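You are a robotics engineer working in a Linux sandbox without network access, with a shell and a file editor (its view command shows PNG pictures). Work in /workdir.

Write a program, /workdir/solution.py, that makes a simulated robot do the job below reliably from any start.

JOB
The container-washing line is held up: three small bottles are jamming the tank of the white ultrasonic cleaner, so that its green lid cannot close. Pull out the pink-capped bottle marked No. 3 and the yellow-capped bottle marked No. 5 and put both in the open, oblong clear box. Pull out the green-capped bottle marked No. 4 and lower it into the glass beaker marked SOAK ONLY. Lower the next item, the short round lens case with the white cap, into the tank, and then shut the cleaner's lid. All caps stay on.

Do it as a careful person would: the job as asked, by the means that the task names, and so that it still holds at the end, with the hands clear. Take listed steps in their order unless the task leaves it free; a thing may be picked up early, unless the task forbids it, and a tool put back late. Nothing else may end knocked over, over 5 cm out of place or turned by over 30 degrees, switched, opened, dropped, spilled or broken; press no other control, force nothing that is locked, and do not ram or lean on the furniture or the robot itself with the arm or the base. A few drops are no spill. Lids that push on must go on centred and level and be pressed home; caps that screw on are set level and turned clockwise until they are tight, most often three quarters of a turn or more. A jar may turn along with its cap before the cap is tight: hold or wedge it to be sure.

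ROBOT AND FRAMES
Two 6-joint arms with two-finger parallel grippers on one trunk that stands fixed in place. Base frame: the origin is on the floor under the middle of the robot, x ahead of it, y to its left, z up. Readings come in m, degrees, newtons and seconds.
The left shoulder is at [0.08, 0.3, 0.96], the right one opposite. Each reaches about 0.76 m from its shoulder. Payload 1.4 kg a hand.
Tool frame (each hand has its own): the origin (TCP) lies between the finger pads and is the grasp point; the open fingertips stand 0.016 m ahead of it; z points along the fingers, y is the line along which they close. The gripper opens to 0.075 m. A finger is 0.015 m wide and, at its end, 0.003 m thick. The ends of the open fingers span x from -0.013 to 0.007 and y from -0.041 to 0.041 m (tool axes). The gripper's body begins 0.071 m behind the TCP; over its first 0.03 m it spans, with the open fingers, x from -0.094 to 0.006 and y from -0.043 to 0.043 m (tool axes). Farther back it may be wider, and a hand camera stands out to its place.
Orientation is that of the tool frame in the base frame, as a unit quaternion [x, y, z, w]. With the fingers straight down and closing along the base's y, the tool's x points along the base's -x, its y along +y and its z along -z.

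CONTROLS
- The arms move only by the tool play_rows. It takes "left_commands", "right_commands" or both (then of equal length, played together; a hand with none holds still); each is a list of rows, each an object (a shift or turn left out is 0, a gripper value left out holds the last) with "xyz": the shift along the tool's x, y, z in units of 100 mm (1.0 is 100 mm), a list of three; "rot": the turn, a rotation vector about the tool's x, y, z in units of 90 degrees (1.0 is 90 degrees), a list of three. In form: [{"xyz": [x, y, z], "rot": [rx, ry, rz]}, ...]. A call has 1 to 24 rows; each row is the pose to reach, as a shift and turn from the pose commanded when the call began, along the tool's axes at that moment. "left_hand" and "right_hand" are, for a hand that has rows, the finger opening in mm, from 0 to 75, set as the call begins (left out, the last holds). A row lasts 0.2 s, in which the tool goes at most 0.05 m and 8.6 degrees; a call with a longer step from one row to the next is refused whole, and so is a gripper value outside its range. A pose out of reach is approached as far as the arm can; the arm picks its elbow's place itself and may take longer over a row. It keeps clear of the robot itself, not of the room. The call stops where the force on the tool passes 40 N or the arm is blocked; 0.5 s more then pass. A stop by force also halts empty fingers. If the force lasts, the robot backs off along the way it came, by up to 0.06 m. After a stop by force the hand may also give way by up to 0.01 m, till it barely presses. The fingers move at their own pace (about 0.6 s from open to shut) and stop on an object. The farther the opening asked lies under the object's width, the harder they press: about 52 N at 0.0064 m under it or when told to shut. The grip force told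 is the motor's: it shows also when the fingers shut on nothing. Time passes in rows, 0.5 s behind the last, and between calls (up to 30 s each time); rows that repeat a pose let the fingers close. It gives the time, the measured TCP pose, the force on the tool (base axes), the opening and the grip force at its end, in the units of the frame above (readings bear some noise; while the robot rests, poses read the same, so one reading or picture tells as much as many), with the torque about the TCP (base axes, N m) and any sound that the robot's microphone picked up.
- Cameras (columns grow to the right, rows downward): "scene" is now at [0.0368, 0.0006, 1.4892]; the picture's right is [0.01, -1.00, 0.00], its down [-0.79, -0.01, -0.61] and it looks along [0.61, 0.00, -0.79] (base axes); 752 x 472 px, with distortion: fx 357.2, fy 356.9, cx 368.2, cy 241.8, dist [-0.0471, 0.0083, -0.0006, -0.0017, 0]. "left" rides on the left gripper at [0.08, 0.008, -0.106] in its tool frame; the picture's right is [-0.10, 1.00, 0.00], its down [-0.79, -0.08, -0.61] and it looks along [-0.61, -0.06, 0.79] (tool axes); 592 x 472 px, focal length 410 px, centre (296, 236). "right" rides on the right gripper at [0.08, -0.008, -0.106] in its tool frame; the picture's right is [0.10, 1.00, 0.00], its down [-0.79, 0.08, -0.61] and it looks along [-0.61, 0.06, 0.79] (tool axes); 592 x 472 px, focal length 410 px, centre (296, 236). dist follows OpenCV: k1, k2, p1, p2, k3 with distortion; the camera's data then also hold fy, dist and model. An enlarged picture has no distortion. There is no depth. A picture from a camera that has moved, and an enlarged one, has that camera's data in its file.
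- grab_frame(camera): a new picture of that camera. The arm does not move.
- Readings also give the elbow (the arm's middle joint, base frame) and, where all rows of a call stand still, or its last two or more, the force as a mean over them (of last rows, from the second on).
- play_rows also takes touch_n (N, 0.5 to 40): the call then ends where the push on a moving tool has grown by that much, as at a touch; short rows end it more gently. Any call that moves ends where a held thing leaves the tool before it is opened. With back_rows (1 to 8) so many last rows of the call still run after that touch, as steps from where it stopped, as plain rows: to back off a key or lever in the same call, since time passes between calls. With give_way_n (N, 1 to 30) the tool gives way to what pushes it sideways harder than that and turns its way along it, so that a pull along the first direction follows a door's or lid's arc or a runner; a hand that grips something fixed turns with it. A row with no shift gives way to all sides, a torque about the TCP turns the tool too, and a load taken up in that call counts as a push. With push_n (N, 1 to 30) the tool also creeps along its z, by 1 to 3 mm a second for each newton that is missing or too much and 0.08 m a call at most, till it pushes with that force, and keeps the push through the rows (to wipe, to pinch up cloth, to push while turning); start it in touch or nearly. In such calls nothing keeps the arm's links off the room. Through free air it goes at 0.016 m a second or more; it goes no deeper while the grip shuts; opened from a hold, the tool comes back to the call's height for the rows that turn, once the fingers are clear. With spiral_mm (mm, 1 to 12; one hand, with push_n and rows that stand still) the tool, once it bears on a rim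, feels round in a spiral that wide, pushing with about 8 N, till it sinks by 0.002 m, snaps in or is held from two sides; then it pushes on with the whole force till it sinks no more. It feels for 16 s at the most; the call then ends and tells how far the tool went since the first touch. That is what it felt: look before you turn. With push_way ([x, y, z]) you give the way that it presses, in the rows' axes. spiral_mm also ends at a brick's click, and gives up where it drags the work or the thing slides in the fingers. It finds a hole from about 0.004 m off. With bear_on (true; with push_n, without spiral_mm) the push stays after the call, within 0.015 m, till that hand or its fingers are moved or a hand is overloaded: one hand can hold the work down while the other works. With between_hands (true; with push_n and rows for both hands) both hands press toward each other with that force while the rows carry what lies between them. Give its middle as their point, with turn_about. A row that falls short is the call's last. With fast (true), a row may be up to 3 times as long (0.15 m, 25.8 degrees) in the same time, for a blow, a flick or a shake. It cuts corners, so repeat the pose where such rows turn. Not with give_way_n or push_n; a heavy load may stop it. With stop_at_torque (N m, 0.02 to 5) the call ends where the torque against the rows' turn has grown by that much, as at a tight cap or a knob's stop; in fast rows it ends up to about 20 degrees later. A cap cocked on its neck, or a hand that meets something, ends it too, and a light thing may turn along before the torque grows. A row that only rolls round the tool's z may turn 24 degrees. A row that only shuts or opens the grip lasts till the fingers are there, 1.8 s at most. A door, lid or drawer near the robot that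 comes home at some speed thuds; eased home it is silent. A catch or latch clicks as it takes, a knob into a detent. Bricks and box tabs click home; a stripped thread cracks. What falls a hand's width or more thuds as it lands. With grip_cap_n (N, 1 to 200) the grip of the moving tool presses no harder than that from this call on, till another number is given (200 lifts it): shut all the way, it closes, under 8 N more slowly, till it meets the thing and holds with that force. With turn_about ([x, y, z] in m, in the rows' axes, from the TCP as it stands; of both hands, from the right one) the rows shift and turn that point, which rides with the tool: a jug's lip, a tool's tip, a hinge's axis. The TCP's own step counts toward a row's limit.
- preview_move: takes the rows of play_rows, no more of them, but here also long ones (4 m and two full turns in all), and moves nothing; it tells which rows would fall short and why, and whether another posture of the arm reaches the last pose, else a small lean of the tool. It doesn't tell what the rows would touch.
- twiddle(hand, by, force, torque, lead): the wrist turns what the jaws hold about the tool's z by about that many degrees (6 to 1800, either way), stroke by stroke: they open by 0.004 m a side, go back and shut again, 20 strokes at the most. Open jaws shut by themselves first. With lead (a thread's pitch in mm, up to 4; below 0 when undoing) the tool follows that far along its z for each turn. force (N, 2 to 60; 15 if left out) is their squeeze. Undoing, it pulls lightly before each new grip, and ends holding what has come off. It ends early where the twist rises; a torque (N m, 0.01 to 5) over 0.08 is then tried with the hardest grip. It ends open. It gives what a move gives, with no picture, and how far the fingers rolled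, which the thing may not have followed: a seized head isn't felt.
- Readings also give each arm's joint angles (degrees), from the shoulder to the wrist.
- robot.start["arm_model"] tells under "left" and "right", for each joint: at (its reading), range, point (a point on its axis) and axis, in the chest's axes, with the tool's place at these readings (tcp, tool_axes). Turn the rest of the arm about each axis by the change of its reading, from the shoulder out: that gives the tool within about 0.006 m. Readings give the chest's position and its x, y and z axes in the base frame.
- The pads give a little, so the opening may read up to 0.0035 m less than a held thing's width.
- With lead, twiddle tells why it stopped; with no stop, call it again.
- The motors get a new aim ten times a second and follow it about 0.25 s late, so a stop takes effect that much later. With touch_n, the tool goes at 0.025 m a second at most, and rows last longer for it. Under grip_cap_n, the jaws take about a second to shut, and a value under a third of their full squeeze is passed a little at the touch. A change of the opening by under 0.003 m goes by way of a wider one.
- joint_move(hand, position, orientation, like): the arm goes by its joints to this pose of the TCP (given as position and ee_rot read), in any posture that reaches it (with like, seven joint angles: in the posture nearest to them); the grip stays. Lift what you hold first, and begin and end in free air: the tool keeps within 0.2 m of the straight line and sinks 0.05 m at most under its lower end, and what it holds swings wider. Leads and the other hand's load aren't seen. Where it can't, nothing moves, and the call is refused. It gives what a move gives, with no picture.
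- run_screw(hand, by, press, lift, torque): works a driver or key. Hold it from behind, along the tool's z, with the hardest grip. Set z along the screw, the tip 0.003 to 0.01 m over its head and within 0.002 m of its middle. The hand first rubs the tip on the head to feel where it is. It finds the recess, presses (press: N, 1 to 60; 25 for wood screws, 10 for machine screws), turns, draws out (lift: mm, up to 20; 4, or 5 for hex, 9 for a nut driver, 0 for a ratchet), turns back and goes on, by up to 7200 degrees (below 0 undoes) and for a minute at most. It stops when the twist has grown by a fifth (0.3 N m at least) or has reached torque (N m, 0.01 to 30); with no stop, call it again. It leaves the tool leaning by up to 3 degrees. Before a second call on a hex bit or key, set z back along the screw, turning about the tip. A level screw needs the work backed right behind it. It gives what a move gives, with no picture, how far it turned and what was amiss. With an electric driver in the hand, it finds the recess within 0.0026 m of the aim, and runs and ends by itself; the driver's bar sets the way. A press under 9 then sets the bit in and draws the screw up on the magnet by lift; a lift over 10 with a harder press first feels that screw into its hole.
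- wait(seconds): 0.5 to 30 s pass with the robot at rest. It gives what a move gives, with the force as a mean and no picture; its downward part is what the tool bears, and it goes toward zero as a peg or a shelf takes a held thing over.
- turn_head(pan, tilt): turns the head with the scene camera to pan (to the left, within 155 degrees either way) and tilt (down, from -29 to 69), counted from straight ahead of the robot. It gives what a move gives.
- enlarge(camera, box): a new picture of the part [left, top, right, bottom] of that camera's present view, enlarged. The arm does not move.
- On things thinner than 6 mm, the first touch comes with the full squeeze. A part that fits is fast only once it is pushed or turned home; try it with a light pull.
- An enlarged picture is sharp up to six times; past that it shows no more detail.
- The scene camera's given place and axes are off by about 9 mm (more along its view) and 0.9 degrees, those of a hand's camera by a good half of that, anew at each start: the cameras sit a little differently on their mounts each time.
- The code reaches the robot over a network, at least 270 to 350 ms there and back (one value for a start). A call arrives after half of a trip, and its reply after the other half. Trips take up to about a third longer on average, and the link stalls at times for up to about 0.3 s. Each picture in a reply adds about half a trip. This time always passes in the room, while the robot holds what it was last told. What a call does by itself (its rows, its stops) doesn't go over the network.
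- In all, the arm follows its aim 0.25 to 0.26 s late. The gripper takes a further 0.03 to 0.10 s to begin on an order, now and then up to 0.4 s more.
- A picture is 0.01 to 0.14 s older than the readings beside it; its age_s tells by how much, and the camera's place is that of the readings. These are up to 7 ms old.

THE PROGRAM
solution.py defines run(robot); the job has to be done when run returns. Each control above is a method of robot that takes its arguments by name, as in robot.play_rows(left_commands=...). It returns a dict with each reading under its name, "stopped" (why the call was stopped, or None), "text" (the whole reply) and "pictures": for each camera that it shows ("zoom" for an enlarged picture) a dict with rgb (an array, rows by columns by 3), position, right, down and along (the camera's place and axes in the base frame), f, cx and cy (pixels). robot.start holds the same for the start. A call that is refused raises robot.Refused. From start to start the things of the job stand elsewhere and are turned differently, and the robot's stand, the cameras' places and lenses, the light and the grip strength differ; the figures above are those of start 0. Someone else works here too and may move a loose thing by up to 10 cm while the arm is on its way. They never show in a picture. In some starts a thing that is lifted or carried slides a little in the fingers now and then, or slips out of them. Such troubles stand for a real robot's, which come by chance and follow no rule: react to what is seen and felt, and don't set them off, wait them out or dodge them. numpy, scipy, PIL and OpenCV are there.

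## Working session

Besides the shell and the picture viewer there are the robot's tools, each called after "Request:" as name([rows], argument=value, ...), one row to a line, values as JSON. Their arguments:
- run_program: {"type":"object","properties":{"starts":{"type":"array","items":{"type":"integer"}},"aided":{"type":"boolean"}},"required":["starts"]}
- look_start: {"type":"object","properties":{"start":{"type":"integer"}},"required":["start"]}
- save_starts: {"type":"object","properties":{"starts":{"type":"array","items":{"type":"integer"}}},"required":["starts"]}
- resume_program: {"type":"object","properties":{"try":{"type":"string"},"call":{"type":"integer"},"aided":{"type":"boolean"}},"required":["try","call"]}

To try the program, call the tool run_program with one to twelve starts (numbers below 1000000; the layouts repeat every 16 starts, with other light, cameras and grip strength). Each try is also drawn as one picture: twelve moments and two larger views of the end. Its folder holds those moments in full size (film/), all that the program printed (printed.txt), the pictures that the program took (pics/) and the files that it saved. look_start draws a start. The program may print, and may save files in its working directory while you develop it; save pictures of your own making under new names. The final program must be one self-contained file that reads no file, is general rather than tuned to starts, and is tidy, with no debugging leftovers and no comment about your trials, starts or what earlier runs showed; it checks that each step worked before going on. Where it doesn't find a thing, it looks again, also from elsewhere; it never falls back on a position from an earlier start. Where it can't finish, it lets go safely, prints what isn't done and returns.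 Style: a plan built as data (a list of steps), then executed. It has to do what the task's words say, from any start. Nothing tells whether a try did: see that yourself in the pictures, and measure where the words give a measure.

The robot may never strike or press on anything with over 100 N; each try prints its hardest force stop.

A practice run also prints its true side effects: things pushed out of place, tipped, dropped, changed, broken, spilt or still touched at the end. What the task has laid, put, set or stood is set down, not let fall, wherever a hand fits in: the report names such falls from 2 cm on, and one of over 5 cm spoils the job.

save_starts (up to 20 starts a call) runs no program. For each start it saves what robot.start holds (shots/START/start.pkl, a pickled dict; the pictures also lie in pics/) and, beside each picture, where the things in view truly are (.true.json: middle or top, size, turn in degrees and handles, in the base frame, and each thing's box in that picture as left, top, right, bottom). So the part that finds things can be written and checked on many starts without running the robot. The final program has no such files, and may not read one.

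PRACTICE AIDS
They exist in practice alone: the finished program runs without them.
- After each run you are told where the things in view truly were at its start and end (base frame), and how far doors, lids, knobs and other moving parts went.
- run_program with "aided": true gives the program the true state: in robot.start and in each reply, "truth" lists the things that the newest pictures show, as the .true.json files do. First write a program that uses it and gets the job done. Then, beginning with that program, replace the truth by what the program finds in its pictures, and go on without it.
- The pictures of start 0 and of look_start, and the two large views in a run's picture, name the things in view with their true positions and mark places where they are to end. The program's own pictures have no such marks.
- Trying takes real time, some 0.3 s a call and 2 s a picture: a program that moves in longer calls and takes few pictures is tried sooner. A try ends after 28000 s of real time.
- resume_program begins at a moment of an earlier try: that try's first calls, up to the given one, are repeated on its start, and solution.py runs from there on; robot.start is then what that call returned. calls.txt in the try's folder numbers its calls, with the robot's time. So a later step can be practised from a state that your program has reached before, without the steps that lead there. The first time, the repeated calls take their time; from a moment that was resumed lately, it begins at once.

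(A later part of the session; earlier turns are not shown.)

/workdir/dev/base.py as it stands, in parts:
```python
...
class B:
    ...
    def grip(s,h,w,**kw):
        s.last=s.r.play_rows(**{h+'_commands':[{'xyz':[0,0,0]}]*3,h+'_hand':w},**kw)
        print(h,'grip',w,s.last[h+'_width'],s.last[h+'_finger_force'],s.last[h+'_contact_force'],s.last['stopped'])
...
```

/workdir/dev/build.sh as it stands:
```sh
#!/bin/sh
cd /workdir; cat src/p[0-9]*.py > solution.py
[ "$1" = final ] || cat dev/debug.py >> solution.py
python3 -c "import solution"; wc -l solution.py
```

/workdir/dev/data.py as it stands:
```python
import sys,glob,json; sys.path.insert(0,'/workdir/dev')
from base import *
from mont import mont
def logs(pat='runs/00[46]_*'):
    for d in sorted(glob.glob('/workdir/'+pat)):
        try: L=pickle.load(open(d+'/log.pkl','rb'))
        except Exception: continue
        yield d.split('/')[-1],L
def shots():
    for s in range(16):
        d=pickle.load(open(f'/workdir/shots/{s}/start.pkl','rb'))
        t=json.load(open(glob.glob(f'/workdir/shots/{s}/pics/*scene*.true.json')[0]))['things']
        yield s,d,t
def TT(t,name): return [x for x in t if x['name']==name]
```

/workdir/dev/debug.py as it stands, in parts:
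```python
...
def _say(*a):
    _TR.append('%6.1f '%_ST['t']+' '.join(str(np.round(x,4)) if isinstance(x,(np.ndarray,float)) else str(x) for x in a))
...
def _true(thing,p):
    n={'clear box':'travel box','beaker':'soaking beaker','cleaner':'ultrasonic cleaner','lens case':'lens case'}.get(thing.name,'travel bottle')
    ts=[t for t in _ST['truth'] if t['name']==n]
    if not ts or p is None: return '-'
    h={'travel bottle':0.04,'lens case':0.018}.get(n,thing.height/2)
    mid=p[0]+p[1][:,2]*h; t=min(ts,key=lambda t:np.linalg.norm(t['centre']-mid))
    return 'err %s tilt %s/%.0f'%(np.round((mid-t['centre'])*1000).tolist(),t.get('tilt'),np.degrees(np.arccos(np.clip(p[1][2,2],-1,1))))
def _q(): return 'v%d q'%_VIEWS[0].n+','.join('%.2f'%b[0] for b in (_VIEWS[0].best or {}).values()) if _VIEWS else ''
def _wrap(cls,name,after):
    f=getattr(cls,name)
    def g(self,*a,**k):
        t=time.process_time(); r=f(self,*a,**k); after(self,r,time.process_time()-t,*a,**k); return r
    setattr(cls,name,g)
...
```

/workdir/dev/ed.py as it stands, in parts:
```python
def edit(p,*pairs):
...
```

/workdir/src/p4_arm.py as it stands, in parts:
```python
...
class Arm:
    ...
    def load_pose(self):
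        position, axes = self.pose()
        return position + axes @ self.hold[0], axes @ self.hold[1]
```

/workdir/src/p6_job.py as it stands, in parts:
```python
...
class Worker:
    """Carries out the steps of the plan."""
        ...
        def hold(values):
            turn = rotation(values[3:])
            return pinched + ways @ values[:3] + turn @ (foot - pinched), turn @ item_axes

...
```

```bash
cd /workdir; cat src/p6*.py
```

```text
# ---------------------------------------------------------------- choosing how to hold and where to set down

SLANTS = np.radians(np.arange(34, 147, 4))  # between the fingers and an item's axis
LEANS = np.radians([0, -6, 6, -12, 12])  # of an item as it is set down
OPEN_BY, LET_GO_BY = 0.02, 0.006  # how much wider than the item the fingers go, to take it and to let it go

Setting = namedtuple("Setting", "cost vessel position axes")
Grasp = namedtuple("Grasp", "cost arm grip position axes")


def cheapest(options):
    return min((option for option in options if option), key=lambda option: option.cost, default=None)


def settings(scene, arm, item, grip, hold, vessel, leans):
    """For each posture and lean, the best way to set down in a vessel an item that is held like this."""
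    hand = hand_points(grip.width + LET_GO_BY)
    body, middle = carried(item.points, *hold), hold[0] + item.height / 2 * hold[1][:, 2]
    sides = carried(lathe((item.radius, 0.3 * item.height), (item.radius, 0.6 * item.height))[::4], *hold)
    for (axis, cost), lean in itertools.product(vessel.postures(item), leans):
        turns = turns_about(axis) @ turn_onto(hold[1][:, 2], axis) @ rotation([0, lean, 0])
        bottoms = np.column_stack([(turns @ middle)[:, :2], (body @ turns[:, 2].T).min(axis=0)])
        spots = np.repeat(vessel.spots(), len(turns), axis=0)
        axes = np.tile(turns, (len(vessel.spots()), 1, 1))
        positions = spots - np.tile(bottoms, (len(vessel.spots()), 1))
        costs = (cost + 20 * lean ** 2 + arm.strain(positions + 0.03 * UP, axes)
                 - 1.5 * dot(spots - vessel.position, arm.chain.outward(spots)))
        possible = np.isfinite(costs)
        if possible.any():
            positions, axes = positions[possible], axes[possible]
            costs = costs[possible] + sum(scene.crowding(carried(points, positions, axes), item) for points in (hand, sides))
            yield Setting(costs.min(), vessel, positions[costs.argmin()], axes[costs.argmin()])


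def destination(scene, arm, item, grip, hold, vessel, table, leans=(0.0,)):
    """The best setting in the vessel, or else one on the table from which to take the item anew."""
    options = list(settings(scene, arm, item, grip, hold, vessel, leans))
    if table:
        options += [setting._replace(cost=setting.cost + 1.2 + length(setting.position - vessel.position))
                    for setting in settings(scene, arm, item, grip, hold, table, leans)]
    return cheapest(options)


def grasps(scene, arm, item):
    """For each grip and slant, the best way for a hand to take an item."""
    for grip, slant, flip in itertools.product(item.grips, SLANTS, (1, -1)):
        axes = turns_about(item.axes[:, 2]) @ item.axes @ aim(0, flip * slant)
        positions = item.point(grip.height) - grip.ahead * axes[:, :, 2]
        costs = grip.cost + arm.strain(positions, axes) + (0.5 * (slant - 0.85) ** 2 if item.upright else 0.0)
        possible = np.isfinite(costs) & (axes[:, 2, 2] < -0.3)
        if possible.any():
            positions, axes, hand = positions[possible], axes[possible], hand_points(grip.width + OPEN_BY)
            costs = costs[possible] + scene.crowding(carried(np.vstack([hand, hand - 0.04 * UP]), positions, axes), item)
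            costs += 3 * axes[:, 2, 1] ** 2
            yield Grasp(costs.min(), arm, grip, positions[costs.argmin()], axes[costs.argmin()])


def best_grasp(scene, item, vessel, table):
    """The grasp that is best together with the setting that it allows."""
    chosen = None
    for grasp in sorted((grasp for arm in scene.arms for grasp in grasps(scene, arm, item)), key=lambda grasp: grasp.cost):
        if chosen and grasp.cost > chosen.cost:
            break
        hold = (item.position - grasp.position) @ grasp.axes, grasp.axes.T @ item.axes
        setting = destination(scene, grasp.arm, item, grasp.grip, hold, vessel, table)
        if setting:
            chosen = cheapest([chosen, grasp._replace(cost=grasp.cost + setting.cost)])
    return chosen


# ---------------------------------------------------------------- the work

CLEARANCE = 0.02  # between a carried item and the rim that it passes


class Worker:
    """Carries out the steps of the plan."""

    def __init__(self, robot):
        self.link = Link(robot)
        self.arms = [Arm(self.link, side) for side in ("left", "right")]
        self.scene = Scene(self.link, self.arms)
        self.things, self.cleaner = self.scene.things, self.scene.cleaner

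    # ---- getting about

    def travel(self, arm, position, axes):
        """Goes up, across and down to a pose, no higher than it takes to clear the things."""
        start, start_axes = arm.pose()
        margin, points = (0.014 if arm.sighted else 0.035), arm.points()
        lowest = max(start[2], position[2])
        for height in np.arange(lowest, max(lowest, TABLE + 0.3) + 0.005, 0.01):
            way = [(np.append(start[:2], height), start_axes), (np.append(position[:2], height), axes)]
            if length(rotation_vector(start_axes.T @ axes)) > 2.0:
                halfway = (way[0][0] + way[1][0]) / 2
                way.insert(1, (halfway, aim(arm.bearing(halfway), 0.6)))
            poses = [between(*leg, share) for leg in itertools.pairwise(way) for share in np.linspace(0, 1, 15)]
            swept = np.vstack([carried(points, pose[0], arm.within_reach(*pose)) for pose in poses])
            if self.scene.gaps(swept).min() > margin:
                break
        arm.go(position, axes, FAST, via=way)

    def park(self, *arms):
        """Takes hands back beside the table, out of the head camera's way."""
        for arm in arms:
            side = 1 if arm.side == "left" else -1
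            position, axes = np.array([0.27, 0.42 * side, TABLE + 0.2]), aim(0.44 * side, 0.44)
            if arm.load:
                position = np.append(self.cleaner.position[:2] + [-0.12, 0.38 * side], TABLE + 0.24)
                axes = aim(0, 0.9)
            if length(arm.pose()[0] - position) > 0.04:
                self.travel(arm, position, axes)

    # ---- looking

    def find(self, thing):
        """Finds a thing, if need be with the hands out of the way, the head turned, or a hand's camera."""
        if self.scene.find(thing):
            return
        self.park(*self.arms)
        for head in HEAD_POSES:
            self.scene.turn_head(head)
            if self.scene.find(thing):
                return
        self.scene.turn_head(HEAD_POSES[0])
        if not (isinstance(thing, Item) and self.scene.find_item(thing, self.peeks(thing))):
            self.park(*self.arms)
            raise Trouble(f"the {thing.name} is not to be seen")

    def peeks(self, item):
        """Views of a free hand's camera, down into the tank and at the place where an item was last."""
        places = [self.cleaner.position + self.cleaner.floor * UP] + ([] if item.position is None else [item.position])
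        for place, arm in itertools.product(places, self.arms):
            side = 1 if arm.side == "left" else -1
            axes = aim(arm.bearing(place), 0.5) @ rotation([0, 0, side * np.pi / 2])
            position = place - axes @ (arm.mount[0] + 0.32 * arm.mount[1][:, 2])
            if arm.load is None and np.isfinite(arm.strain(position, axes)):
                self.park(*(other for other in self.arms if other is not arm))
                self.meet_cleaner(arm)
                self.travel(arm, position, axes)
                self.sight_cleaner(arm)
                yield arm.view(), place

    def look_round(self):
        """Takes down anew where the things are, as far as they show from where the head is."""
        self.scene.turn_head(self.scene.head)
        self.scene.note_timer()
        for thing in self.scene.seen(self.things["timer"]):
            self.scene.find(thing)

    @staticmethod
    def guesses(view, reach, landmark=None):
        """Shifts of a camera to start fits from: to where a coloured cap shows, or else steps all round."""
        patches = view.blobs(landmark.colour, 300) if landmark and landmark.colour else []
        if not patches:
            return block(*[[-reach, 0, reach]] * 3)
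        cap = landmark.point(landmark.cap_middle)
        pixel = min(patches, key=lambda patch: length(patch[0] - view.project(cap)))[0]
        return [np.zeros(3)] + [cap - view.position - unit(view.ray(pixel)) * (length(cap - view.position) + farther)
                                for farther in (-reach, 0.0, reach)]

    def sight_cleaner(self, arm, landmark=None):
        """Corrects the arm's idea of its whole pose by where the cleaner shows; True if it does."""
        cleaner, view = self.cleaner, arm.view()
        parts = [(points, None) for points, _ in arm.load.look(*arm.load_pose())] if arm.load else []
        parts += [thing.look(thing.position, thing.axes)[0] for thing in self.scene.seen()
                  if isinstance(thing, Item) and thing.colour and thing.upright and cleaner.holds(thing.middle)]
        parts += cleaner.look(cleaner.position, cleaner.axes)

        def fitted(shifts, sway):
            return best(view.register(lambda _: parts, [*shift, 0, 0, 0], [], arm.pose()[0], sway, (30, 20, 12, 6, 3, 2))
                        for shift in shifts)

        fit = fitted([np.zeros(3)], [0.006] * 3 + [0.02] * 3) if arm.sighted else Fit(None, 0.0)
        if fit.quality < 0.65:
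            sway = [0.01] * 3 + [0.03] * 3 if arm.sighted else [0.02] * 3 + [0.06] * 3
            fit = best([fit, fitted(self.guesses(view, 0.015, landmark), sway)])
        if fit.quality < 0.5:
            return False
        arm.correct(fit.values)
        arm.sighted = True
        return True

    def meet_cleaner(self, arm):
        """Brings a hand that has lost its bearings before the cleaner, where its camera tells where it is."""
        axes = aim(arm.bearing(self.cleaner.position), 0.9)
        for back in (0.12, 0.16):
            if not arm.sighted:
                self.travel(arm, self.cleaner.position + 0.17 * UP - back * axes[:, 2], axes)
                self.sight_cleaner(arm)
        if not arm.sighted:
            raise Trouble(f"the {arm.side} hand's camera does not make out the cleaner")

    def sight(self, arm, parts, reach, least, landmark=None):
        """Corrects the arm's idea of its position by where a thing shows; True if it does, about where it should."""
        view = arm.view()
        fit = best(view.register(lambda _: parts, [*shift, 0, 0, 0], [], arm.pose()[0], [reach] * 3 + [0.002] * 3, (10, 6, 3, 2))
                   for shift in self.guesses(view, reach, landmark))
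        if fit.quality < least or length(fit.values[:3]) > 2 * reach + 0.004:
            return False
        arm.correct(fit.values)
        return True

    def sight_item(self, arm, item, reach):
        parts = item.look(item.position, item.axes)
        if not self.sight(arm, parts[:1] if item.colour else parts, reach, 0.4, item):
            raise Trouble(f"the {item.name} is not where it was seen")

    @staticmethod
    def check_hold(arm):
        """Measures how the item sits in the fingers, in case it has slid or swung."""
        item, view, (position, axes), (foot, item_axes) = arm.load, arm.view(), arm.pose(), arm.hold
        pinched, down = foot + arm.grip.height * item_axes[:, 2], -item_axes[:, 2]
        ways = np.column_stack([down, [0, 1, 0], np.cross(down, [0, 1, 0])])

        def hold(values):
            turn = rotation(values[3:])
            return pinched + ways @ values[:3] + turn @ (foot - pinched), turn @ item_axes

        def fitted(slide, swing, spread):
            return view.fit(lambda values: [(carried(points, position, axes), kind) for points, kind in item.look(*hold(values))],
                            [slide, 0, 0, 0, swing, 0], spread, (16, 10, 6, 3, 2))

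        fit = best(fitted(slide, 0, [0.005, 0.002, 0.0005, 0.01, 0.003, 0.01]) for slide in (0, 0.006, 0.012))
        swung = best(fitted(0, swing, [0.008, 0.002, 0.006, 0.03, 0.2, 0.03]) for swing in (-0.6, -0.3, 0, 0.3, 0.6))
        if abs(swung.values[4]) > 0.2 and swung.quality > max(fit.quality + 0.2, 0.55):
            fit = swung
        if fit.quality > 0.3:
            arm.hold = hold(fit.values)

    # ---- handling

    def pick(self, item, grasp):
        """Takes an item and lifts it clear."""
        _, arm, grip, position, axes = grasp
        self.park(*(other for other in self.arms if other is not arm))
        source = self.scene.vessel_at(item.middle)
        if source is self.cleaner and item.upright and item.colour:
            self.travel(arm, position - 0.1 * axes[:, 2], axes)
            if not self.sight_cleaner(arm, item):
                raise Trouble(f"the {arm.side} hand's camera does not make out the cleaner")
            arm.set_fingers(grip.width + OPEN_BY)
        else:
            self.meet_cleaner(arm)
            arm.set_fingers(grip.width + OPEN_BY)
            self.travel(arm, position - 0.08 * axes[:, 2], axes)
            self.sight_item(arm, item, 0.007 if item.upright else 0.012)
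        arm.go(position - 0.04 * axes[:, 2], axes, 2 * SLOW, within=0.004)
        self.sight_item(arm, item, 0.005)
        arm.go(position, axes, within=0.002)
        arm.set_fingers(0.0)
        if abs(arm.width - grip.width) > 0.003:
            raise Trouble(f"the fingers closed to {1000 * arm.width:.0f} mm, which is not the {item.name}")
        arm.take_up(item, grip)
        rise = (source.height - source.floor if source else 0.02) + CLEARANCE
        arm.go(arm.pose()[0] + rise * UP, arm.pose()[1], 1.5 * SLOW)
        arm.sighted = item.upright

    def put(self, arm, vessel, table=None):
        """Sets the held item down in a vessel, or on the table if that is the better way there."""
        def choose():
            setting = destination(self.scene, arm, arm.load, arm.grip, arm.hold, vessel, table, LEANS)
            if setting is None:
                raise Trouble(f"the {vessel.name} is out of reach")
            return setting

        self.meet_cleaner(arm)
        _, vessel, position, axes = choose()
        table, depth = None, vessel.height - vessel.floor
        self.travel(arm, position + (depth + CLEARANCE) * UP, axes)
        self.check_unmoved(vessel)
        self.check_hold(arm)
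        if vessel is self.cleaner:
            self.sight_cleaner(arm)
        _, _, position, axes = choose()
        if length((arm.pose()[0] - position)[:2]) > 0.02:
            self.travel(arm, position + (depth + CLEARANCE) * UP, axes)
        arm.go(position + (depth + 0.012) * UP, axes, within=0.003)
        if vessel is self.things["beaker"]:
            arm.go(position + (depth - 0.032) * UP, axes, within=0.003)
            self.sight(arm, vessel.look(vessel.position, vessel.axes), 0.004, 0.28)
        arm.go(position + 0.012 * UP, axes, within=0.003)
        arm.go(position - 0.001 * UP, axes, SLOW / 2)
        self.let_go(arm)

    def check_unmoved(self, vessel):
        if not isinstance(vessel, Table):
            position, yaw = vessel.position, vessel.yaw
            if (not self.scene.find(vessel) or length(vessel.position - position) > 0.008
                    or any(vessel.core) and abs(np.sin(vessel.yaw - yaw)) > 0.15):
                raise Trouble(f"the {vessel.name} is not where it was seen")

    def let_go(self, arm):
        item = arm.load
        item.position, item.axes = arm.load_pose()
        arm.load = None
        arm.set_fingers(arm.grip.width + LET_GO_BY, force=12)
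        arm.go(arm.pose()[0] + 0.04 * UP, arm.pose()[1], 1.5 * SLOW)
        self.park(arm)

    def swing_lid(self, goal):
        """Pinches the lid's tab from its sides and leads it round the hinge to an angle."""
        cleaner = self.cleaner

        def pose(angle):
            axes = aim(cleaner.yaw, np.radians(68) + 0.23 * angle)
            return cleaner.pinch_point(angle) - axes @ [0.001, 0.0, 0.01], axes

        position, axes = pose(cleaner.lid)
        arm = min(self.arms, key=lambda arm: arm.stretch(position, axes) + (arm.load is not None))
        self.park(*(other for other in self.arms if other is not arm))
        self.meet_cleaner(arm)
        arm.set_fingers(0.066)
        self.travel(arm, position - 0.14 * axes[:, 2], axes)
        for back in (0.06, 0.025, 0.0):
            if not self.sight_cleaner(arm):
                raise Trouble("the lid does not show in front of the fingers")
            arm.go(position - back * axes[:, 2], axes, SLOW if back < 0.05 else 2 * SLOW, within=0.0025)
        arm.set_fingers(0.0, force=15)
        if abs(arm.width - cleaner.TAB_WIDTH) > 0.005:
            raise Trouble(f"the fingers closed to {1000 * arm.width:.0f} mm, which is not the lid's tab")
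        *arc, end = (pose(angle) for angle in np.linspace(cleaner.lid, goal, 20)[1:])
        arm.go(*end, via=arc, within=0.004)
        cleaner.lid = max(goal, 0.0)
        arm.set_fingers(0.066)
        arm.go(arm.pose()[0] - 0.035 * heading(cleaner.yaw) + 0.01 * UP, arm.pose()[1])
        self.park(arm)
        self.find(cleaner)

    def recover(self):
        """Gets the hands clear after a trouble; an item that has left the fingers is taken to lie below them."""
        for arm in self.arms:
            position, axes = arm.pose()
            if position[0] < 0.3:
                continue
            if arm.load:
                arm.set_fingers(0.0)
            if arm.load and not arm.is_holding():
                arm.load.position, arm.load.axes = arm.load.resting([*position[:2], 0, np.pi / 2], self.scene.ground(position))
                arm.load = None
            if arm.load:
                arm.go(np.append(position[:2], max(position[2], TABLE + 0.2)), axes, 1.5 * SLOW)
            else:
                arm.set_fingers(min(arm.width + 0.008, 0.075), force=12)
                arm.go(position - 0.04 * axes[:, 2] + 0.03 * UP, axes, 1.5 * SLOW)
            arm.sighted = False
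            self.park(arm)
            arm.settle_aim()

    def empty_hands(self):
        """Puts down on the table whatever is still in a hand."""
        for arm in self.arms:
            if arm.load:
                table = self.scene.free_table()
                self.put(arm, table or self.cleaner)

    # ---- the steps

    def survey(self):
        for arm in self.arms:
            if arm.mount is None:
                found = arm.calibrate(self.link.robot.start["pictures"][arm.side])
                arm.go(arm.pose()[0] + 0.1 * UP, arm.pose()[1], FAST)
                if not found and not arm.calibrate(arm.picture()):
                    arm.mount = None
                    raise Trouble(f"the {arm.side} fingertips do not show")
            self.park(arm)
        for head in HEAD_POSES:
            self.scene.turn_head(head)
            if self.scene.calibrate():
                break
        else:
            raise Trouble("the cleaner is not to be seen")
        for name in ("box", "beaker", "pink", "yellow", "green", "case"):
            self.find(self.things[name])

    def is_in(self, item, vessel):
        self.find(vessel)
        if any(arm.load is item for arm in self.arms):
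            return False
        self.find(item)
        return vessel.holds(item.middle)

    def bring(self, item, into):
        """Puts an item into a vessel; one that has fallen may have to be put down and taken anew on the way."""
        item, vessel = self.things[item], self.things[into]
        self.look_round()
        if self.cleaner.lid < np.radians(75):
            self.swing_lid(np.radians(90))
        for _ in range(4):
            if self.is_in(item, vessel):
                return
            table = None if item.upright else self.scene.free_table()
            arm = next((arm for arm in self.arms if arm.load is item), None)
            if arm is None:
                grasp = best_grasp(self.scene, item, vessel, table)
                if grasp is None:
                    table = self.scene.free_table()
                    grasp = best_grasp(self.scene, item, vessel, table)
                if grasp is None:
                    raise Trouble(f"no hand can take the {item.name}")
                self.pick(item, grasp)
                arm = grasp.arm
            self.put(arm, vessel, table)
        raise Trouble(f"the {item.name} is not in the {vessel.name}")

    def review(self, places):
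        """Checks that the items are still where they belong, and puts back any that is not."""
        for item, into in places.items():
            if not self.is_in(self.things[item], self.things[into]):
                self.bring(item, into)

    def shut_lid(self):
        self.find(self.cleaner)
        if self.cleaner.lid > np.radians(3):
            self.swing_lid(np.radians(-1))
        if self.cleaner.lid > np.radians(3):
            raise Trouble(f"the lid stands open by {np.degrees(self.cleaner.lid):.0f} degrees")


# ---------------------------------------------------------------- the plan

TRIES = 6
Step = namedtuple("Step", "words action arguments")

PLAN = [
    Step("find the things on the sideboard", Worker.survey, {}),
    Step("put the pink-capped bottle No. 3 in the clear box", Worker.bring, {"item": "pink", "into": "box"}),
    Step("put the yellow-capped bottle No. 5 in the clear box", Worker.bring, {"item": "yellow", "into": "box"}),
    Step("lower the green-capped bottle No. 4 into the beaker", Worker.bring, {"item": "green", "into": "beaker"}),
    Step("lower the lens case into the tank", Worker.bring, {"item": "case", "into": "cleaner"}),
    Step("check that everything is in its place", Worker.review,
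         {"places": {"pink": "box", "yellow": "box", "green": "beaker", "case": "cleaner"}}),
    Step("shut the cleaner's lid", Worker.shut_lid, {}),
]


def attempt(words, action, *worker, **arguments):
    """Does something once; True if it went without trouble."""
    try:
        action(*worker, **arguments)
    except Trouble as trouble:
        print(f"Trouble ({words}): {trouble}")
        return False
    return True


def carry_out(worker, step):
    """Tries a step till its own check passes; False if it never does."""
    for _ in range(TRIES):
        if attempt(step.words, step.action, worker, **step.arguments):
            return True
        attempt("get the hands clear", worker.recover)
    return False


def run(robot):
    worker = Worker(robot)
    for index, step in enumerate(PLAN):
        if not carry_out(worker, step):
            carry_out(worker, Step("put down what is held", Worker.empty_hands, {}))
            print("Not done: " + "; ".join(step.words for step in PLAN[index:]))
            return
    print("The job is done.")
```

```bash
cd /workdir; cat dev/debug.py dev/lib.py dev/summ.py dev/ed.py
```

```text
# ================= practice-only instrumentation
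import pickle, time, traceback, os, builtins
_LOG=[]; _VIEWS=[]; _TR=[]; _ST={'t':0,'truth':[],'last':{}}
def _say(*a):
    _TR.append('%6.1f '%_ST['t']+' '.join(str(np.round(x,4)) if isinstance(x,(np.ndarray,float)) else str(x) for x in a))
def print(*a):
    _say('PRINT',*a); builtins.print(*a)
np.set_printoptions(suppress=True,linewidth=200)
_call=Link.call
def _call2(self,control,**kw):
    r=_call(self,control,**kw); _ST['t']=r.get('time',_ST['t']); _ST['link']=self; _ST['n']=_ST.get('n',0)+1
    for l in r['text'].split('\n'):
        if 'heard' in l: _say('SOUND',l)
    if r.get('stopped'): _say('STOP call',_ST['n'],r['text'][:300].replace('\n',' | '))
    if r.get('pictures'):
        _ST['truth']=r.get('truth') or []
        for t in _ST['truth']:
            if t['name'] in('travel box','soaking beaker','lens case','ultrasonic cleaner','kitchen timer'):
                o=_ST['last'].get(t['name'])
                if o and np.linalg.norm(np.subtract(t['centre'],o['centre']))>0.0025 and (t['name']!='lens case' or t['centre'][2]<0.825): _say('TRUE MOVE',t['name'],o['centre'],'->',t['centre'],o.get('yaw'),t.get('yaw'),t.get('tilt'))
                _ST['last'][t['name']]=t
    return r
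Link.call=_call2
def _model():
    import copy
    w=_ST.get('worker')
    if w is None: return None
    return dict(things={k:(t.position,t.axes,getattr(t,'lid',None)) for k,t in w.things.items()},
        arms={a.side:dict(offset=a.offset,twist=a.twist,mount=a.mount,hold=a.hold,load=a.load and a.load.name,sighted=a.sighted,aimed=a.aimed) for a in w.arms})
_winit=Worker.__init__
def _winit2(self,robot): _winit(self,robot); _ST['worker']=self
Worker.__init__=_winit2
_init=View.__init__
def _init2(self,picture,position,axes,screens=()):
    _init(self,picture,position,axes,screens); self.n=len(_LOG); self.best=None
    for v in _VIEWS: _flush(v)
    _VIEWS[:]=[self]
    import inspect
    self.tag='<'.join(f.function for f in inspect.stack()[2:4])
    rd={k:v for k,v in _ST['link'].readings.items() if k not in('pictures','text','truth')} if 'link' in _ST else {}
    _LOG.append(dict(tag=self.tag,pic={k:(cv2.imencode('.png',v)[1] if k=='rgb' else v) for k,v in picture.items()},position=position,axes=axes,screens=list(screens),truth=_ST['truth'],state=rd,call=_ST.get('n',0),model=_model()))
View.__init__=_init2
_fit=View.fit
def _fit2(self,shape,guess,spread,reaches=(8,5,3,2)):
    f=_fit(self,shape,guess,spread,reaches)
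    key=len(f.values)
    if self.best is None: self.best={}
    if key not in self.best or f.quality>self.best[key][0]: self.best[key]=(f.quality,shape(f.values),f.values)
    return f
View.fit=_fit2
def _flush(v):
    im=np.clip(v.rgb-4,0,255).astype(np.uint8); txt=''
    for q,parts,vals in (v.best or {}).values():
        o=v.outline(parts); txt+=' %.2f'%q
        if len(o.kinds):
            px=o.mix@v.project(np.vstack([p for p,_ in parts])); sh,cl=v.edges(px,o,3)
            for p,s,c in zip(px,sh,cl): cv2.circle(im,tuple(int(x) for x in np.round(p)),1,(0,255,0) if abs(s)<1.3 and c>0.4 else (255,0,0),-1)
    cv2.putText(im,f'{v.n} {v.tag}{txt}',(4,16),0,0.6,(255,255,0),2)
    os.makedirs('ov',exist_ok=True); cv2.imwrite('ov/%03d.jpg'%v.n,im[...,::-1])
def _true(thing,p):
    n={'clear box':'travel box','beaker':'soaking beaker','cleaner':'ultrasonic cleaner','lens case':'lens case'}.get(thing.name,'travel bottle')
    ts=[t for t in _ST['truth'] if t['name']==n]
    if not ts or p is None: return '-'
    h={'travel bottle':0.04,'lens case':0.018}.get(n,thing.height/2)
    mid=p[0]+p[1][:,2]*h; t=min(ts,key=lambda t:np.linalg.norm(t['centre']-mid))
    return 'err %s tilt %s/%.0f'%(np.round((mid-t['centre'])*1000).tolist(),t.get('tilt'),np.degrees(np.arccos(np.clip(p[1][2,2],-1,1))))
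def _q(): return 'v%d q'%_VIEWS[0].n+','.join('%.2f'%b[0] for b in (_VIEWS[0].best or {}).values()) if _VIEWS else ''
def _wrap(cls,name,after):
    f=getattr(cls,name)
    def g(self,*a,**k):
        t=time.process_time(); r=f(self,*a,**k); after(self,r,time.process_time()-t,*a,**k); return r
    setattr(cls,name,g)
_wrap(Scene,'find',lambda s,r,t,th:_say('find',th.name,r,_q(),th.position,_true(th,(th.position,th.axes) if r else None),'lid %.1f'%np.degrees(th.lid) if th is s.cleaner else '','%.1fs'%t))
_wrap(Scene,'calibrate',lambda s,r,t:_say('calibrate',r,_q(),s.cleaner.position,_true(s.cleaner,(s.cleaner.position,s.cleaner.axes) if r else None),'yaw %.1f'%np.degrees(s.cleaner.yaw)))
_wrap(Arm,'calibrate',lambda s,r,t,p:_say('mount',s.side,r,_q(),s.mount[0]))
_wrap(Arm,'correct',lambda s,r,t,c:_say('  correct',s.side,_q(),np.round(c[:3]*1000,1),np.round(np.degrees(c[3:6]),1),'off',np.round(s.offset*1000),np.round(np.degrees(rotation_vector(s.twist)),1)))
_wrap(Arm,'go',lambda s,r,t,p,R,*a,**k:_say('  go',s.side,np.round(p,3),'yaw %.0f pitch %.0f'%(np.degrees(np.arctan2(-R[0,1],R[1,1])),np.degrees(np.arccos(-R[2,2]))),'err',np.round((s.pose()[0]-p)*1000,1),'w',s.width,'call',_ST['n']))
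def _extra(s,r,t,p,R,pace=None,**k):
    if s.load is not None and k.get('within')==0.003: s.view(); _LOG[-1]['tag']='extra'
_wrap(Worker,'check_hold',lambda s,r,t,arm:_say('  hold',_q(),'grip',np.round(1000*(arm.hold[0]+arm.hold[1][:,2]*arm.load.grip_height),1),'axis',np.round(np.degrees([np.arctan2(-arm.hold[1][0,2],-arm.hold[1][2,2]),np.arcsin(arm.hold[1][1,2])]),1),_true(arm.load,arm.load_pose())) if arm.load else None)
_let=Worker.let_go
def _let2(self,arm):
    if _ST['last']:
        arm.view(); _say('  release',_true(arm.load,arm.load_pose()),[(t['name'],t.get('foot_top_z')) for t in _ST['truth'] if t['name'] in('travel bottle','lens case') and np.linalg.norm(t['centre'][:2]-arm.load_pose()[0][:2])<0.035])
    _let(self,arm)
Worker.let_go=_let2
_cheap=cheapest
def cheapest(options):
    import types
    t=time.process_time(); gen=isinstance(options,types.GeneratorType) and options.__name__; r=_cheap(options)
    import inspect
    if gen and inspect.stack()[1].function in('pick','put'): _say('  choose',gen,r and round(float(r.cost),2),'%.1fs'%(time.process_time()-t))
    return r
_run=run
def run(robot):
    try: _run(robot)
    except Exception: _say(traceback.format_exc()); raise
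    finally:
        for v in _VIEWS: _flush(v)
        open('trace.txt','w').write('\n'.join(_TR)+'\n'); pickle.dump(_LOG,open('views.pkl','wb'))
import sys; sys.path.insert(0,'/workdir/dev')
from data import *
import glob as _g
for _f in sorted(_g.glob('/workdir/src/p*.py')): exec(compile(open(_f).read(),_f,'exec'))
def V(pic): return View(pic,np.array(pic['position'],float),np.column_stack([pic['right'],pic['down'],pic['along']]))
def draw(view,parts,im=None,k=1):
    if im is None: im=cv2.resize(np.clip(view.rgb-4,0,255).astype(np.uint8),None,fx=k,fy=k,interpolation=cv2.INTER_CUBIC)
    o=view.outline(parts)
    if len(o.kinds)==0: return im
    px=o.mix@view.project(np.vstack([p for p,_ in parts])); sh,cl=view.edges(px,o,3)
    for p,s,c in zip(px,sh,cl): cv2.circle(im,tuple(int(v) for v in np.round((p+0.5)*k-0.5)),1 if k>1 else 0,(0,255,0) if abs(s)<1.3 and c>0.5 else (255,0,0),-1)
    return im
def crop(view,im,p,h,k=1):
    u,v=np.round(view.project(np.array(p))*k).astype(int); im=cv2.copyMakeBorder(im,h,h,h,h,0); u=np.clip(u,0,im.shape[1]-2*h);v=np.clip(v,0,im.shape[0]-2*h)
    return im[v:v+2*h,u:u+2*h].copy()
def tool(e,h):
    s=e['state'] if 'state' in e else e
    return np.array(s[h+'_position']),Rot.from_quat(s[h+'_ee_rot']).as_matrix()
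np.set_printoptions(suppress=True,linewidth=200,precision=4)
def views(pat):
    for d in sorted(_g.glob('/workdir/runs/'+pat)):
        try: L=pickle.load(open(d+'/views.pkl','rb'))
        except Exception: continue
        yield d.split('/')[-1],L
def VV(e):
    pic=dict(e['pic']); pic['rgb']=cv2.imdecode(pic['rgb'],cv2.IMREAD_UNCHANGED)
    return View(pic,e['position'],e['axes'],e['screens'])
def pose_of(e,side):
    a=e['model']['arms'][side]; p,R=tool(e,side); return p+a['offset'],R@a['twist']
def holder(e):
    for s,a in (e['model'] or {'arms':{}})['arms'].items():
        if a['load']: return s,a
    return None,None
import re,sys,glob,numpy as np,collections
Q=collections.defaultdict(list)
def arr(s): return np.array([float(x) for x in s.strip('[]').split()])
for d in sorted(sum((glob.glob('runs/'+a) for a in sys.argv[1:]),[])):
    last={}; ev=[]; h=[]
    try: lines=open(d+'/trace.txt').read().split('\n')
    except Exception: continue
    for l in lines:
        t=l[:6].strip()
        m=re.search(r'find (.*?) (True|False) v(\d+) q([\d.,]*) (\[.*?\])?',l)
        if m:
            n=m.group(1)
            if m.group(2)=='False': ev.append(f'{t} NOTFOUND {n} v{m.group(3)}'); continue
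            p=arr(m.group(5)); Q['find '+n.split('-')[-1]].append((max(map(float,(m.group(4) or '0').split(','))),d[-3:],m.group(3)))
            if n in last and 0.009<np.linalg.norm(p-last[n]) and abs(p[2]-last[n][2])<0.002: ev.append(f'{t} MOVED {n} {np.round(1000*(p-last[n]))[:2]}')
            last[n]=p
        m=re.search(r'hold v(\d+) q([\d.,]*) grip (\[.*?\]) axis (\[.*?\])',l)
        if m:
            g=np.append(arr(m.group(3)),arr(m.group(4)))
            if h and float(t)-h[0]<40 and (np.abs(g[:3]-h[1][:3]).max()>3.5 or np.abs(g[3:]-h[1][3:]).max()>4): ev.append(f'{t} SLID v{m.group(1)} {np.round(g-h[1])}')
            h=[float(t),g]
        m=re.search(r'correct \w+ v(\d+) q([\d.,]*)',l)
        if m: Q['correct'].append((float(m.group(2).split(',')[-1]),d[-3:],m.group(1)))
        if 'release' in l or ('go' in l and 'w 0.03' in l and h and float(t)-h[0]>45): h=[]
        if re.search('PRINT|STOP|Traceback',l) and 'job is done' not in l: ev.append(l.strip()[:150])
        if 'SOUND' in l: ev.append(t+l.split('heard:')[-1])
    print(d[5:],'; '.join(ev))
for k,v in Q.items(): print(k,len(v),'med %.2f'%np.median([x[0] for x in v]),sorted(v)[:4])
def edit(p,*pairs):
    s=open(p).read()
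    for a,b in pairs:
        if isinstance(a,tuple):
            i=s.index(a[0]); j=s.index(a[1],i) if a[1] else len(s); s=s[:i]+b+s[j:]
        else:
            assert s.count(a)==1,(p,a,s.count(a)); s=s.replace(a,b)
    open(p,'w').write(s)
```

```bash
cd /workdir; python3 - <<'E'
import sys; sys.path.insert(0,'dev')
from ed import edit
edit('dev/debug.py',
(("_wrap(Worker,'check_hold'","_let=Worker.let_go"),
'''_chk=Worker.check_hold
def _chk2(arm):
    _chk(arm); _say('  hold',_q(),'grip',np.round(1000*(arm.hold[0]+arm.hold[1][:,2]*arm.grip.height),1),'axis',np.round(np.degrees([np.arctan2(-arm.hold[1][0,2],-arm.hold[1][2,2]),np.arcsin(arm.hold[1][1,2])]),1),_true(arm.load,arm.load_pose()))
Worker.check_hold=staticmethod(_chk2)
'''),
(("_cheap=cheapest","_run=run"),
'''_bg=best_grasp
def best_grasp(scene,item,vessel,table):
    t=time.process_time(); r=_bg(scene,item,vessel,table)
    _say('  grasp',item.name,r and (r.arm.side,round(float(r.cost),2),r.grip.height,r.grip.ahead),'table',table and len(table.places),'%.1fs'%(time.process_time()-t)); return r
_dest=destination
def destination(*a):
    t=time.process_time(); r=_dest(*a)
    if len(a)>7: _say('  setting',r and (r.vessel.name,round(float(r.cost),2),np.round(r.position,3)),'%.1fs'%(time.process_time()-t))
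    return r
'''))
E
dev/build.sh
```

```text
1550 solution.py
```

Request:
run_program(starts=[128,141], aided=true)

```text
start 128: the program ran to its end; ended at 328 s after 183 calls; force stops 0; side effects: none; picture: runs/011_start128/film.png
truly, at the start (base frame, m): travel bottle middle [0.6, 0.088, 0.902], turned -90.0 degrees; travel box middle [0.493, 0.336, 0.83], turned 35.0 degrees; travel bottle middle [0.6, 0.04, 0.902], turned -90.0 degrees; travel bottle middle [0.6, -0.008, 0.902], turned -90.0 degrees; soaking beaker middle [0.588, -0.207, 0.847], turned 70.0 degrees; ultrasonic cleaner middle [0.602, 0.04, 0.859], turned -90.0 degrees; ultrasonic cleaner lid middle [0.667, 0.04, 0.99], turned to 88.0 degrees (shut 0.0, open 105.0); dial middle [0.47, -0.33, 0.848], turned to 0.0 degrees (shut 0.0, open 355.0); kitchen timer middle [0.47, -0.33, 0.817], turned -90.0 degrees; ultrasonic cleaner time key middle [0.532, 0.084, 0.853], slid to -0.0 (shut 0.0, open 0.002); sponge middle [0.47, 0.54, 0.816]; lens case cap middle [0.44, -0.04, 0.833], turned -90.0 degrees; travel bottle cap middle [0.6, 0.088, 0.935], turned -90.0 degrees; kitchen roll middle [0.7, -0.33, 0.915], turned -90.0 degrees; spray bottle trigger middle [0.663, 0.42, 1.025], turned to -0.0 degrees (shut 0.0, open 20.0); spray bottle middle [0.7, 0.42, 0.935], turned 0.0 degrees
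truly, at the end (base frame, m): travel bottle middle [0.521, 0.352, 0.844], turned -18.0 degrees; travel box middle [0.493, 0.336, 0.83], turned 35.0 degrees; travel bottle middle [0.482, 0.322, 0.844], turned -10.0 degrees; soaking beaker middle [0.588, -0.206, 0.847], turned 70.0 degrees; ultrasonic cleaner middle [0.602, 0.04, 0.859], turned -90.0 degrees; ultrasonic cleaner lid middle [0.6, 0.04, 0.924], turned to -0.0 degrees (shut 0.0, open 105.0); dial middle [0.47, -0.33, 0.848], turned to 0.0 degrees (shut 0.0, open 355.0); travel bottle cap middle [0.482, 0.322, 0.877], turned -10.0 degrees; kitchen timer middle [0.47, -0.33, 0.817], turned -90.0 degrees; travel bottle cap middle [0.521, 0.352, 0.877], turned -18.0 degrees; sponge middle [0.47, 0.54, 0.816]; spray bottle trigger middle [0.663, 0.42, 1.025], turned to -0.0 degrees (shut 0.0, open 20.0); travel bottle cap middle [0.59, -0.205, 0.877], turned -113.0 degrees; kitchen scale tare button middle [0.329, 0.79, 0.769], slid to -0.0 (shut 0.0, open 0.002); kitchen roll middle [0.7, -0.33, 0.915], turned -90.0 degrees; spray bottle middle [0.7, 0.42, 0.935], turned 0.0 degrees
truly, parts that move: ultrasonic cleaner lid turns from 0 (shut) to 105 (open) degrees: 88 at the start, -0 to 88 on the way, -0 at the end; dial turns from 0 (shut) to 355 (open) degrees: 0 at the start, 0 to 0 on the way, 0 at the end; ultrasonic cleaner time key slides from 0 (shut) to 2 (open) mm: -0 at the start, -0 to -0 on the way, -0 at the end; spray bottle trigger turns from 0 (shut) to 20 (open) degrees: -0 at the start, -0 to -0 on the way, -0 at the end; ultrasonic cleaner start key slides from 0 (shut) to 2 (open) mm: -0 at the start, -0 to -0 on the way, -0 at the end; kitchen scale tare button slides from 0 (shut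) to 2 (open) mm: -0 at the start, -0 to -0 on the way, -0 at the end; top sideboard drawer slides from 0 (shut) to 308 (open) mm: 0 at the start, 0 to 0 on the way, 0 at the end
The job is done.

start 141: the program ran to its end; ended at 368 s after 201 calls; force stops 0; side effects: none; picture: runs/011_start141/film.png
truly, at the start (base frame, m): travel bottle middle [0.65, -0.012, 0.902], turned -90.0 degrees; travel box middle [0.634, 0.164, 0.83], turned -97.0 degrees; travel bottle middle [0.65, -0.06, 0.902], turned -90.0 degrees; travel bottle middle [0.65, -0.108, 0.902], turned -90.0 degrees; soaking beaker middle [0.464, -0.223, 0.847], turned 39.0 degrees; lens case middle [0.49, -0.14, 0.818], turned -90.0 degrees; ultrasonic cleaner middle [0.652, -0.06, 0.859], turned -90.0 degrees; ultrasonic cleaner lid middle [0.717, -0.06, 0.99], turned to 88.0 degrees (shut 0.0, open 105.0); dial middle [0.52, -0.43, 0.848], turned to 0.0 degrees (shut 0.0, open 355.0); lens case cap middle [0.49, -0.14, 0.833], turned -90.0 degrees; kitchen timer middle [0.52, -0.43, 0.817], turned -90.0 degrees; sponge middle [0.52, 0.44, 0.816]; ultrasonic cleaner start key middle [0.582, -0.104, 0.853], slid to -0.0 (shut 0.0, open 0.002); travel bottle cap middle [0.65, -0.108, 0.935], turned -90.0 degrees; ultrasonic cleaner time key middle [0.582, -0.016, 0.853], slid to -0.0 (shut 0.0, open 0.002); spray bottle trigger middle [0.713, 0.32, 1.025], turned to -0.0 degrees (shut 0.0, open 20.0)
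truly, at the end (base frame, m): travel bottle middle [0.631, 0.134, 0.844], turned -42.0 degrees; travel box middle [0.634, 0.164, 0.83], turned -97.0 degrees; travel bottle middle [0.636, 0.194, 0.844], turned -35.0 degrees; soaking beaker middle [0.463, -0.221, 0.847], turned 38.0 degrees; ultrasonic cleaner middle [0.651, -0.059, 0.859], turned -89.0 degrees; ultrasonic cleaner lid middle [0.649, -0.06, 0.924], turned to -0.0 degrees (shut 0.0, open 105.0); dial middle [0.52, -0.43, 0.848], turned to 0.0 degrees (shut 0.0, open 355.0); travel bottle cap middle [0.466, -0.22, 0.877], turned -120.0 degrees; kitchen timer middle [0.52, -0.43, 0.817], turned -90.0 degrees; sponge middle [0.52, 0.44, 0.816]; travel bottle cap middle [0.636, 0.194, 0.877], turned -35.0 degrees
truly, parts that move: ultrasonic cleaner lid turns from 0 (shut) to 105 (open) degrees: 88 at the start, -0 to 88 on the way, -0 at the end; dial turns from 0 (shut) to 355 (open) degrees: 0 at the start, 0 to 0 on the way, 0 at the end; ultrasonic cleaner start key slides from 0 (shut) to 2 (open) mm: -0 at the start, -0 to -0 on the way, -0 at the end; ultrasonic cleaner time key slides from 0 (shut) to 2 (open) mm: -0 at the start, -0 to -0 on the way, -0 at the end; spray bottle trigger turns from 0 (shut) to 20 (open) degrees: -0 at the start, -0 to -0 on the way, -0 at the end; top sideboard drawer slides from 0 (shut) to 308 (open) mm: 0 at the start, 0 to 0 on the way, 0 at the end
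The job is done.
```

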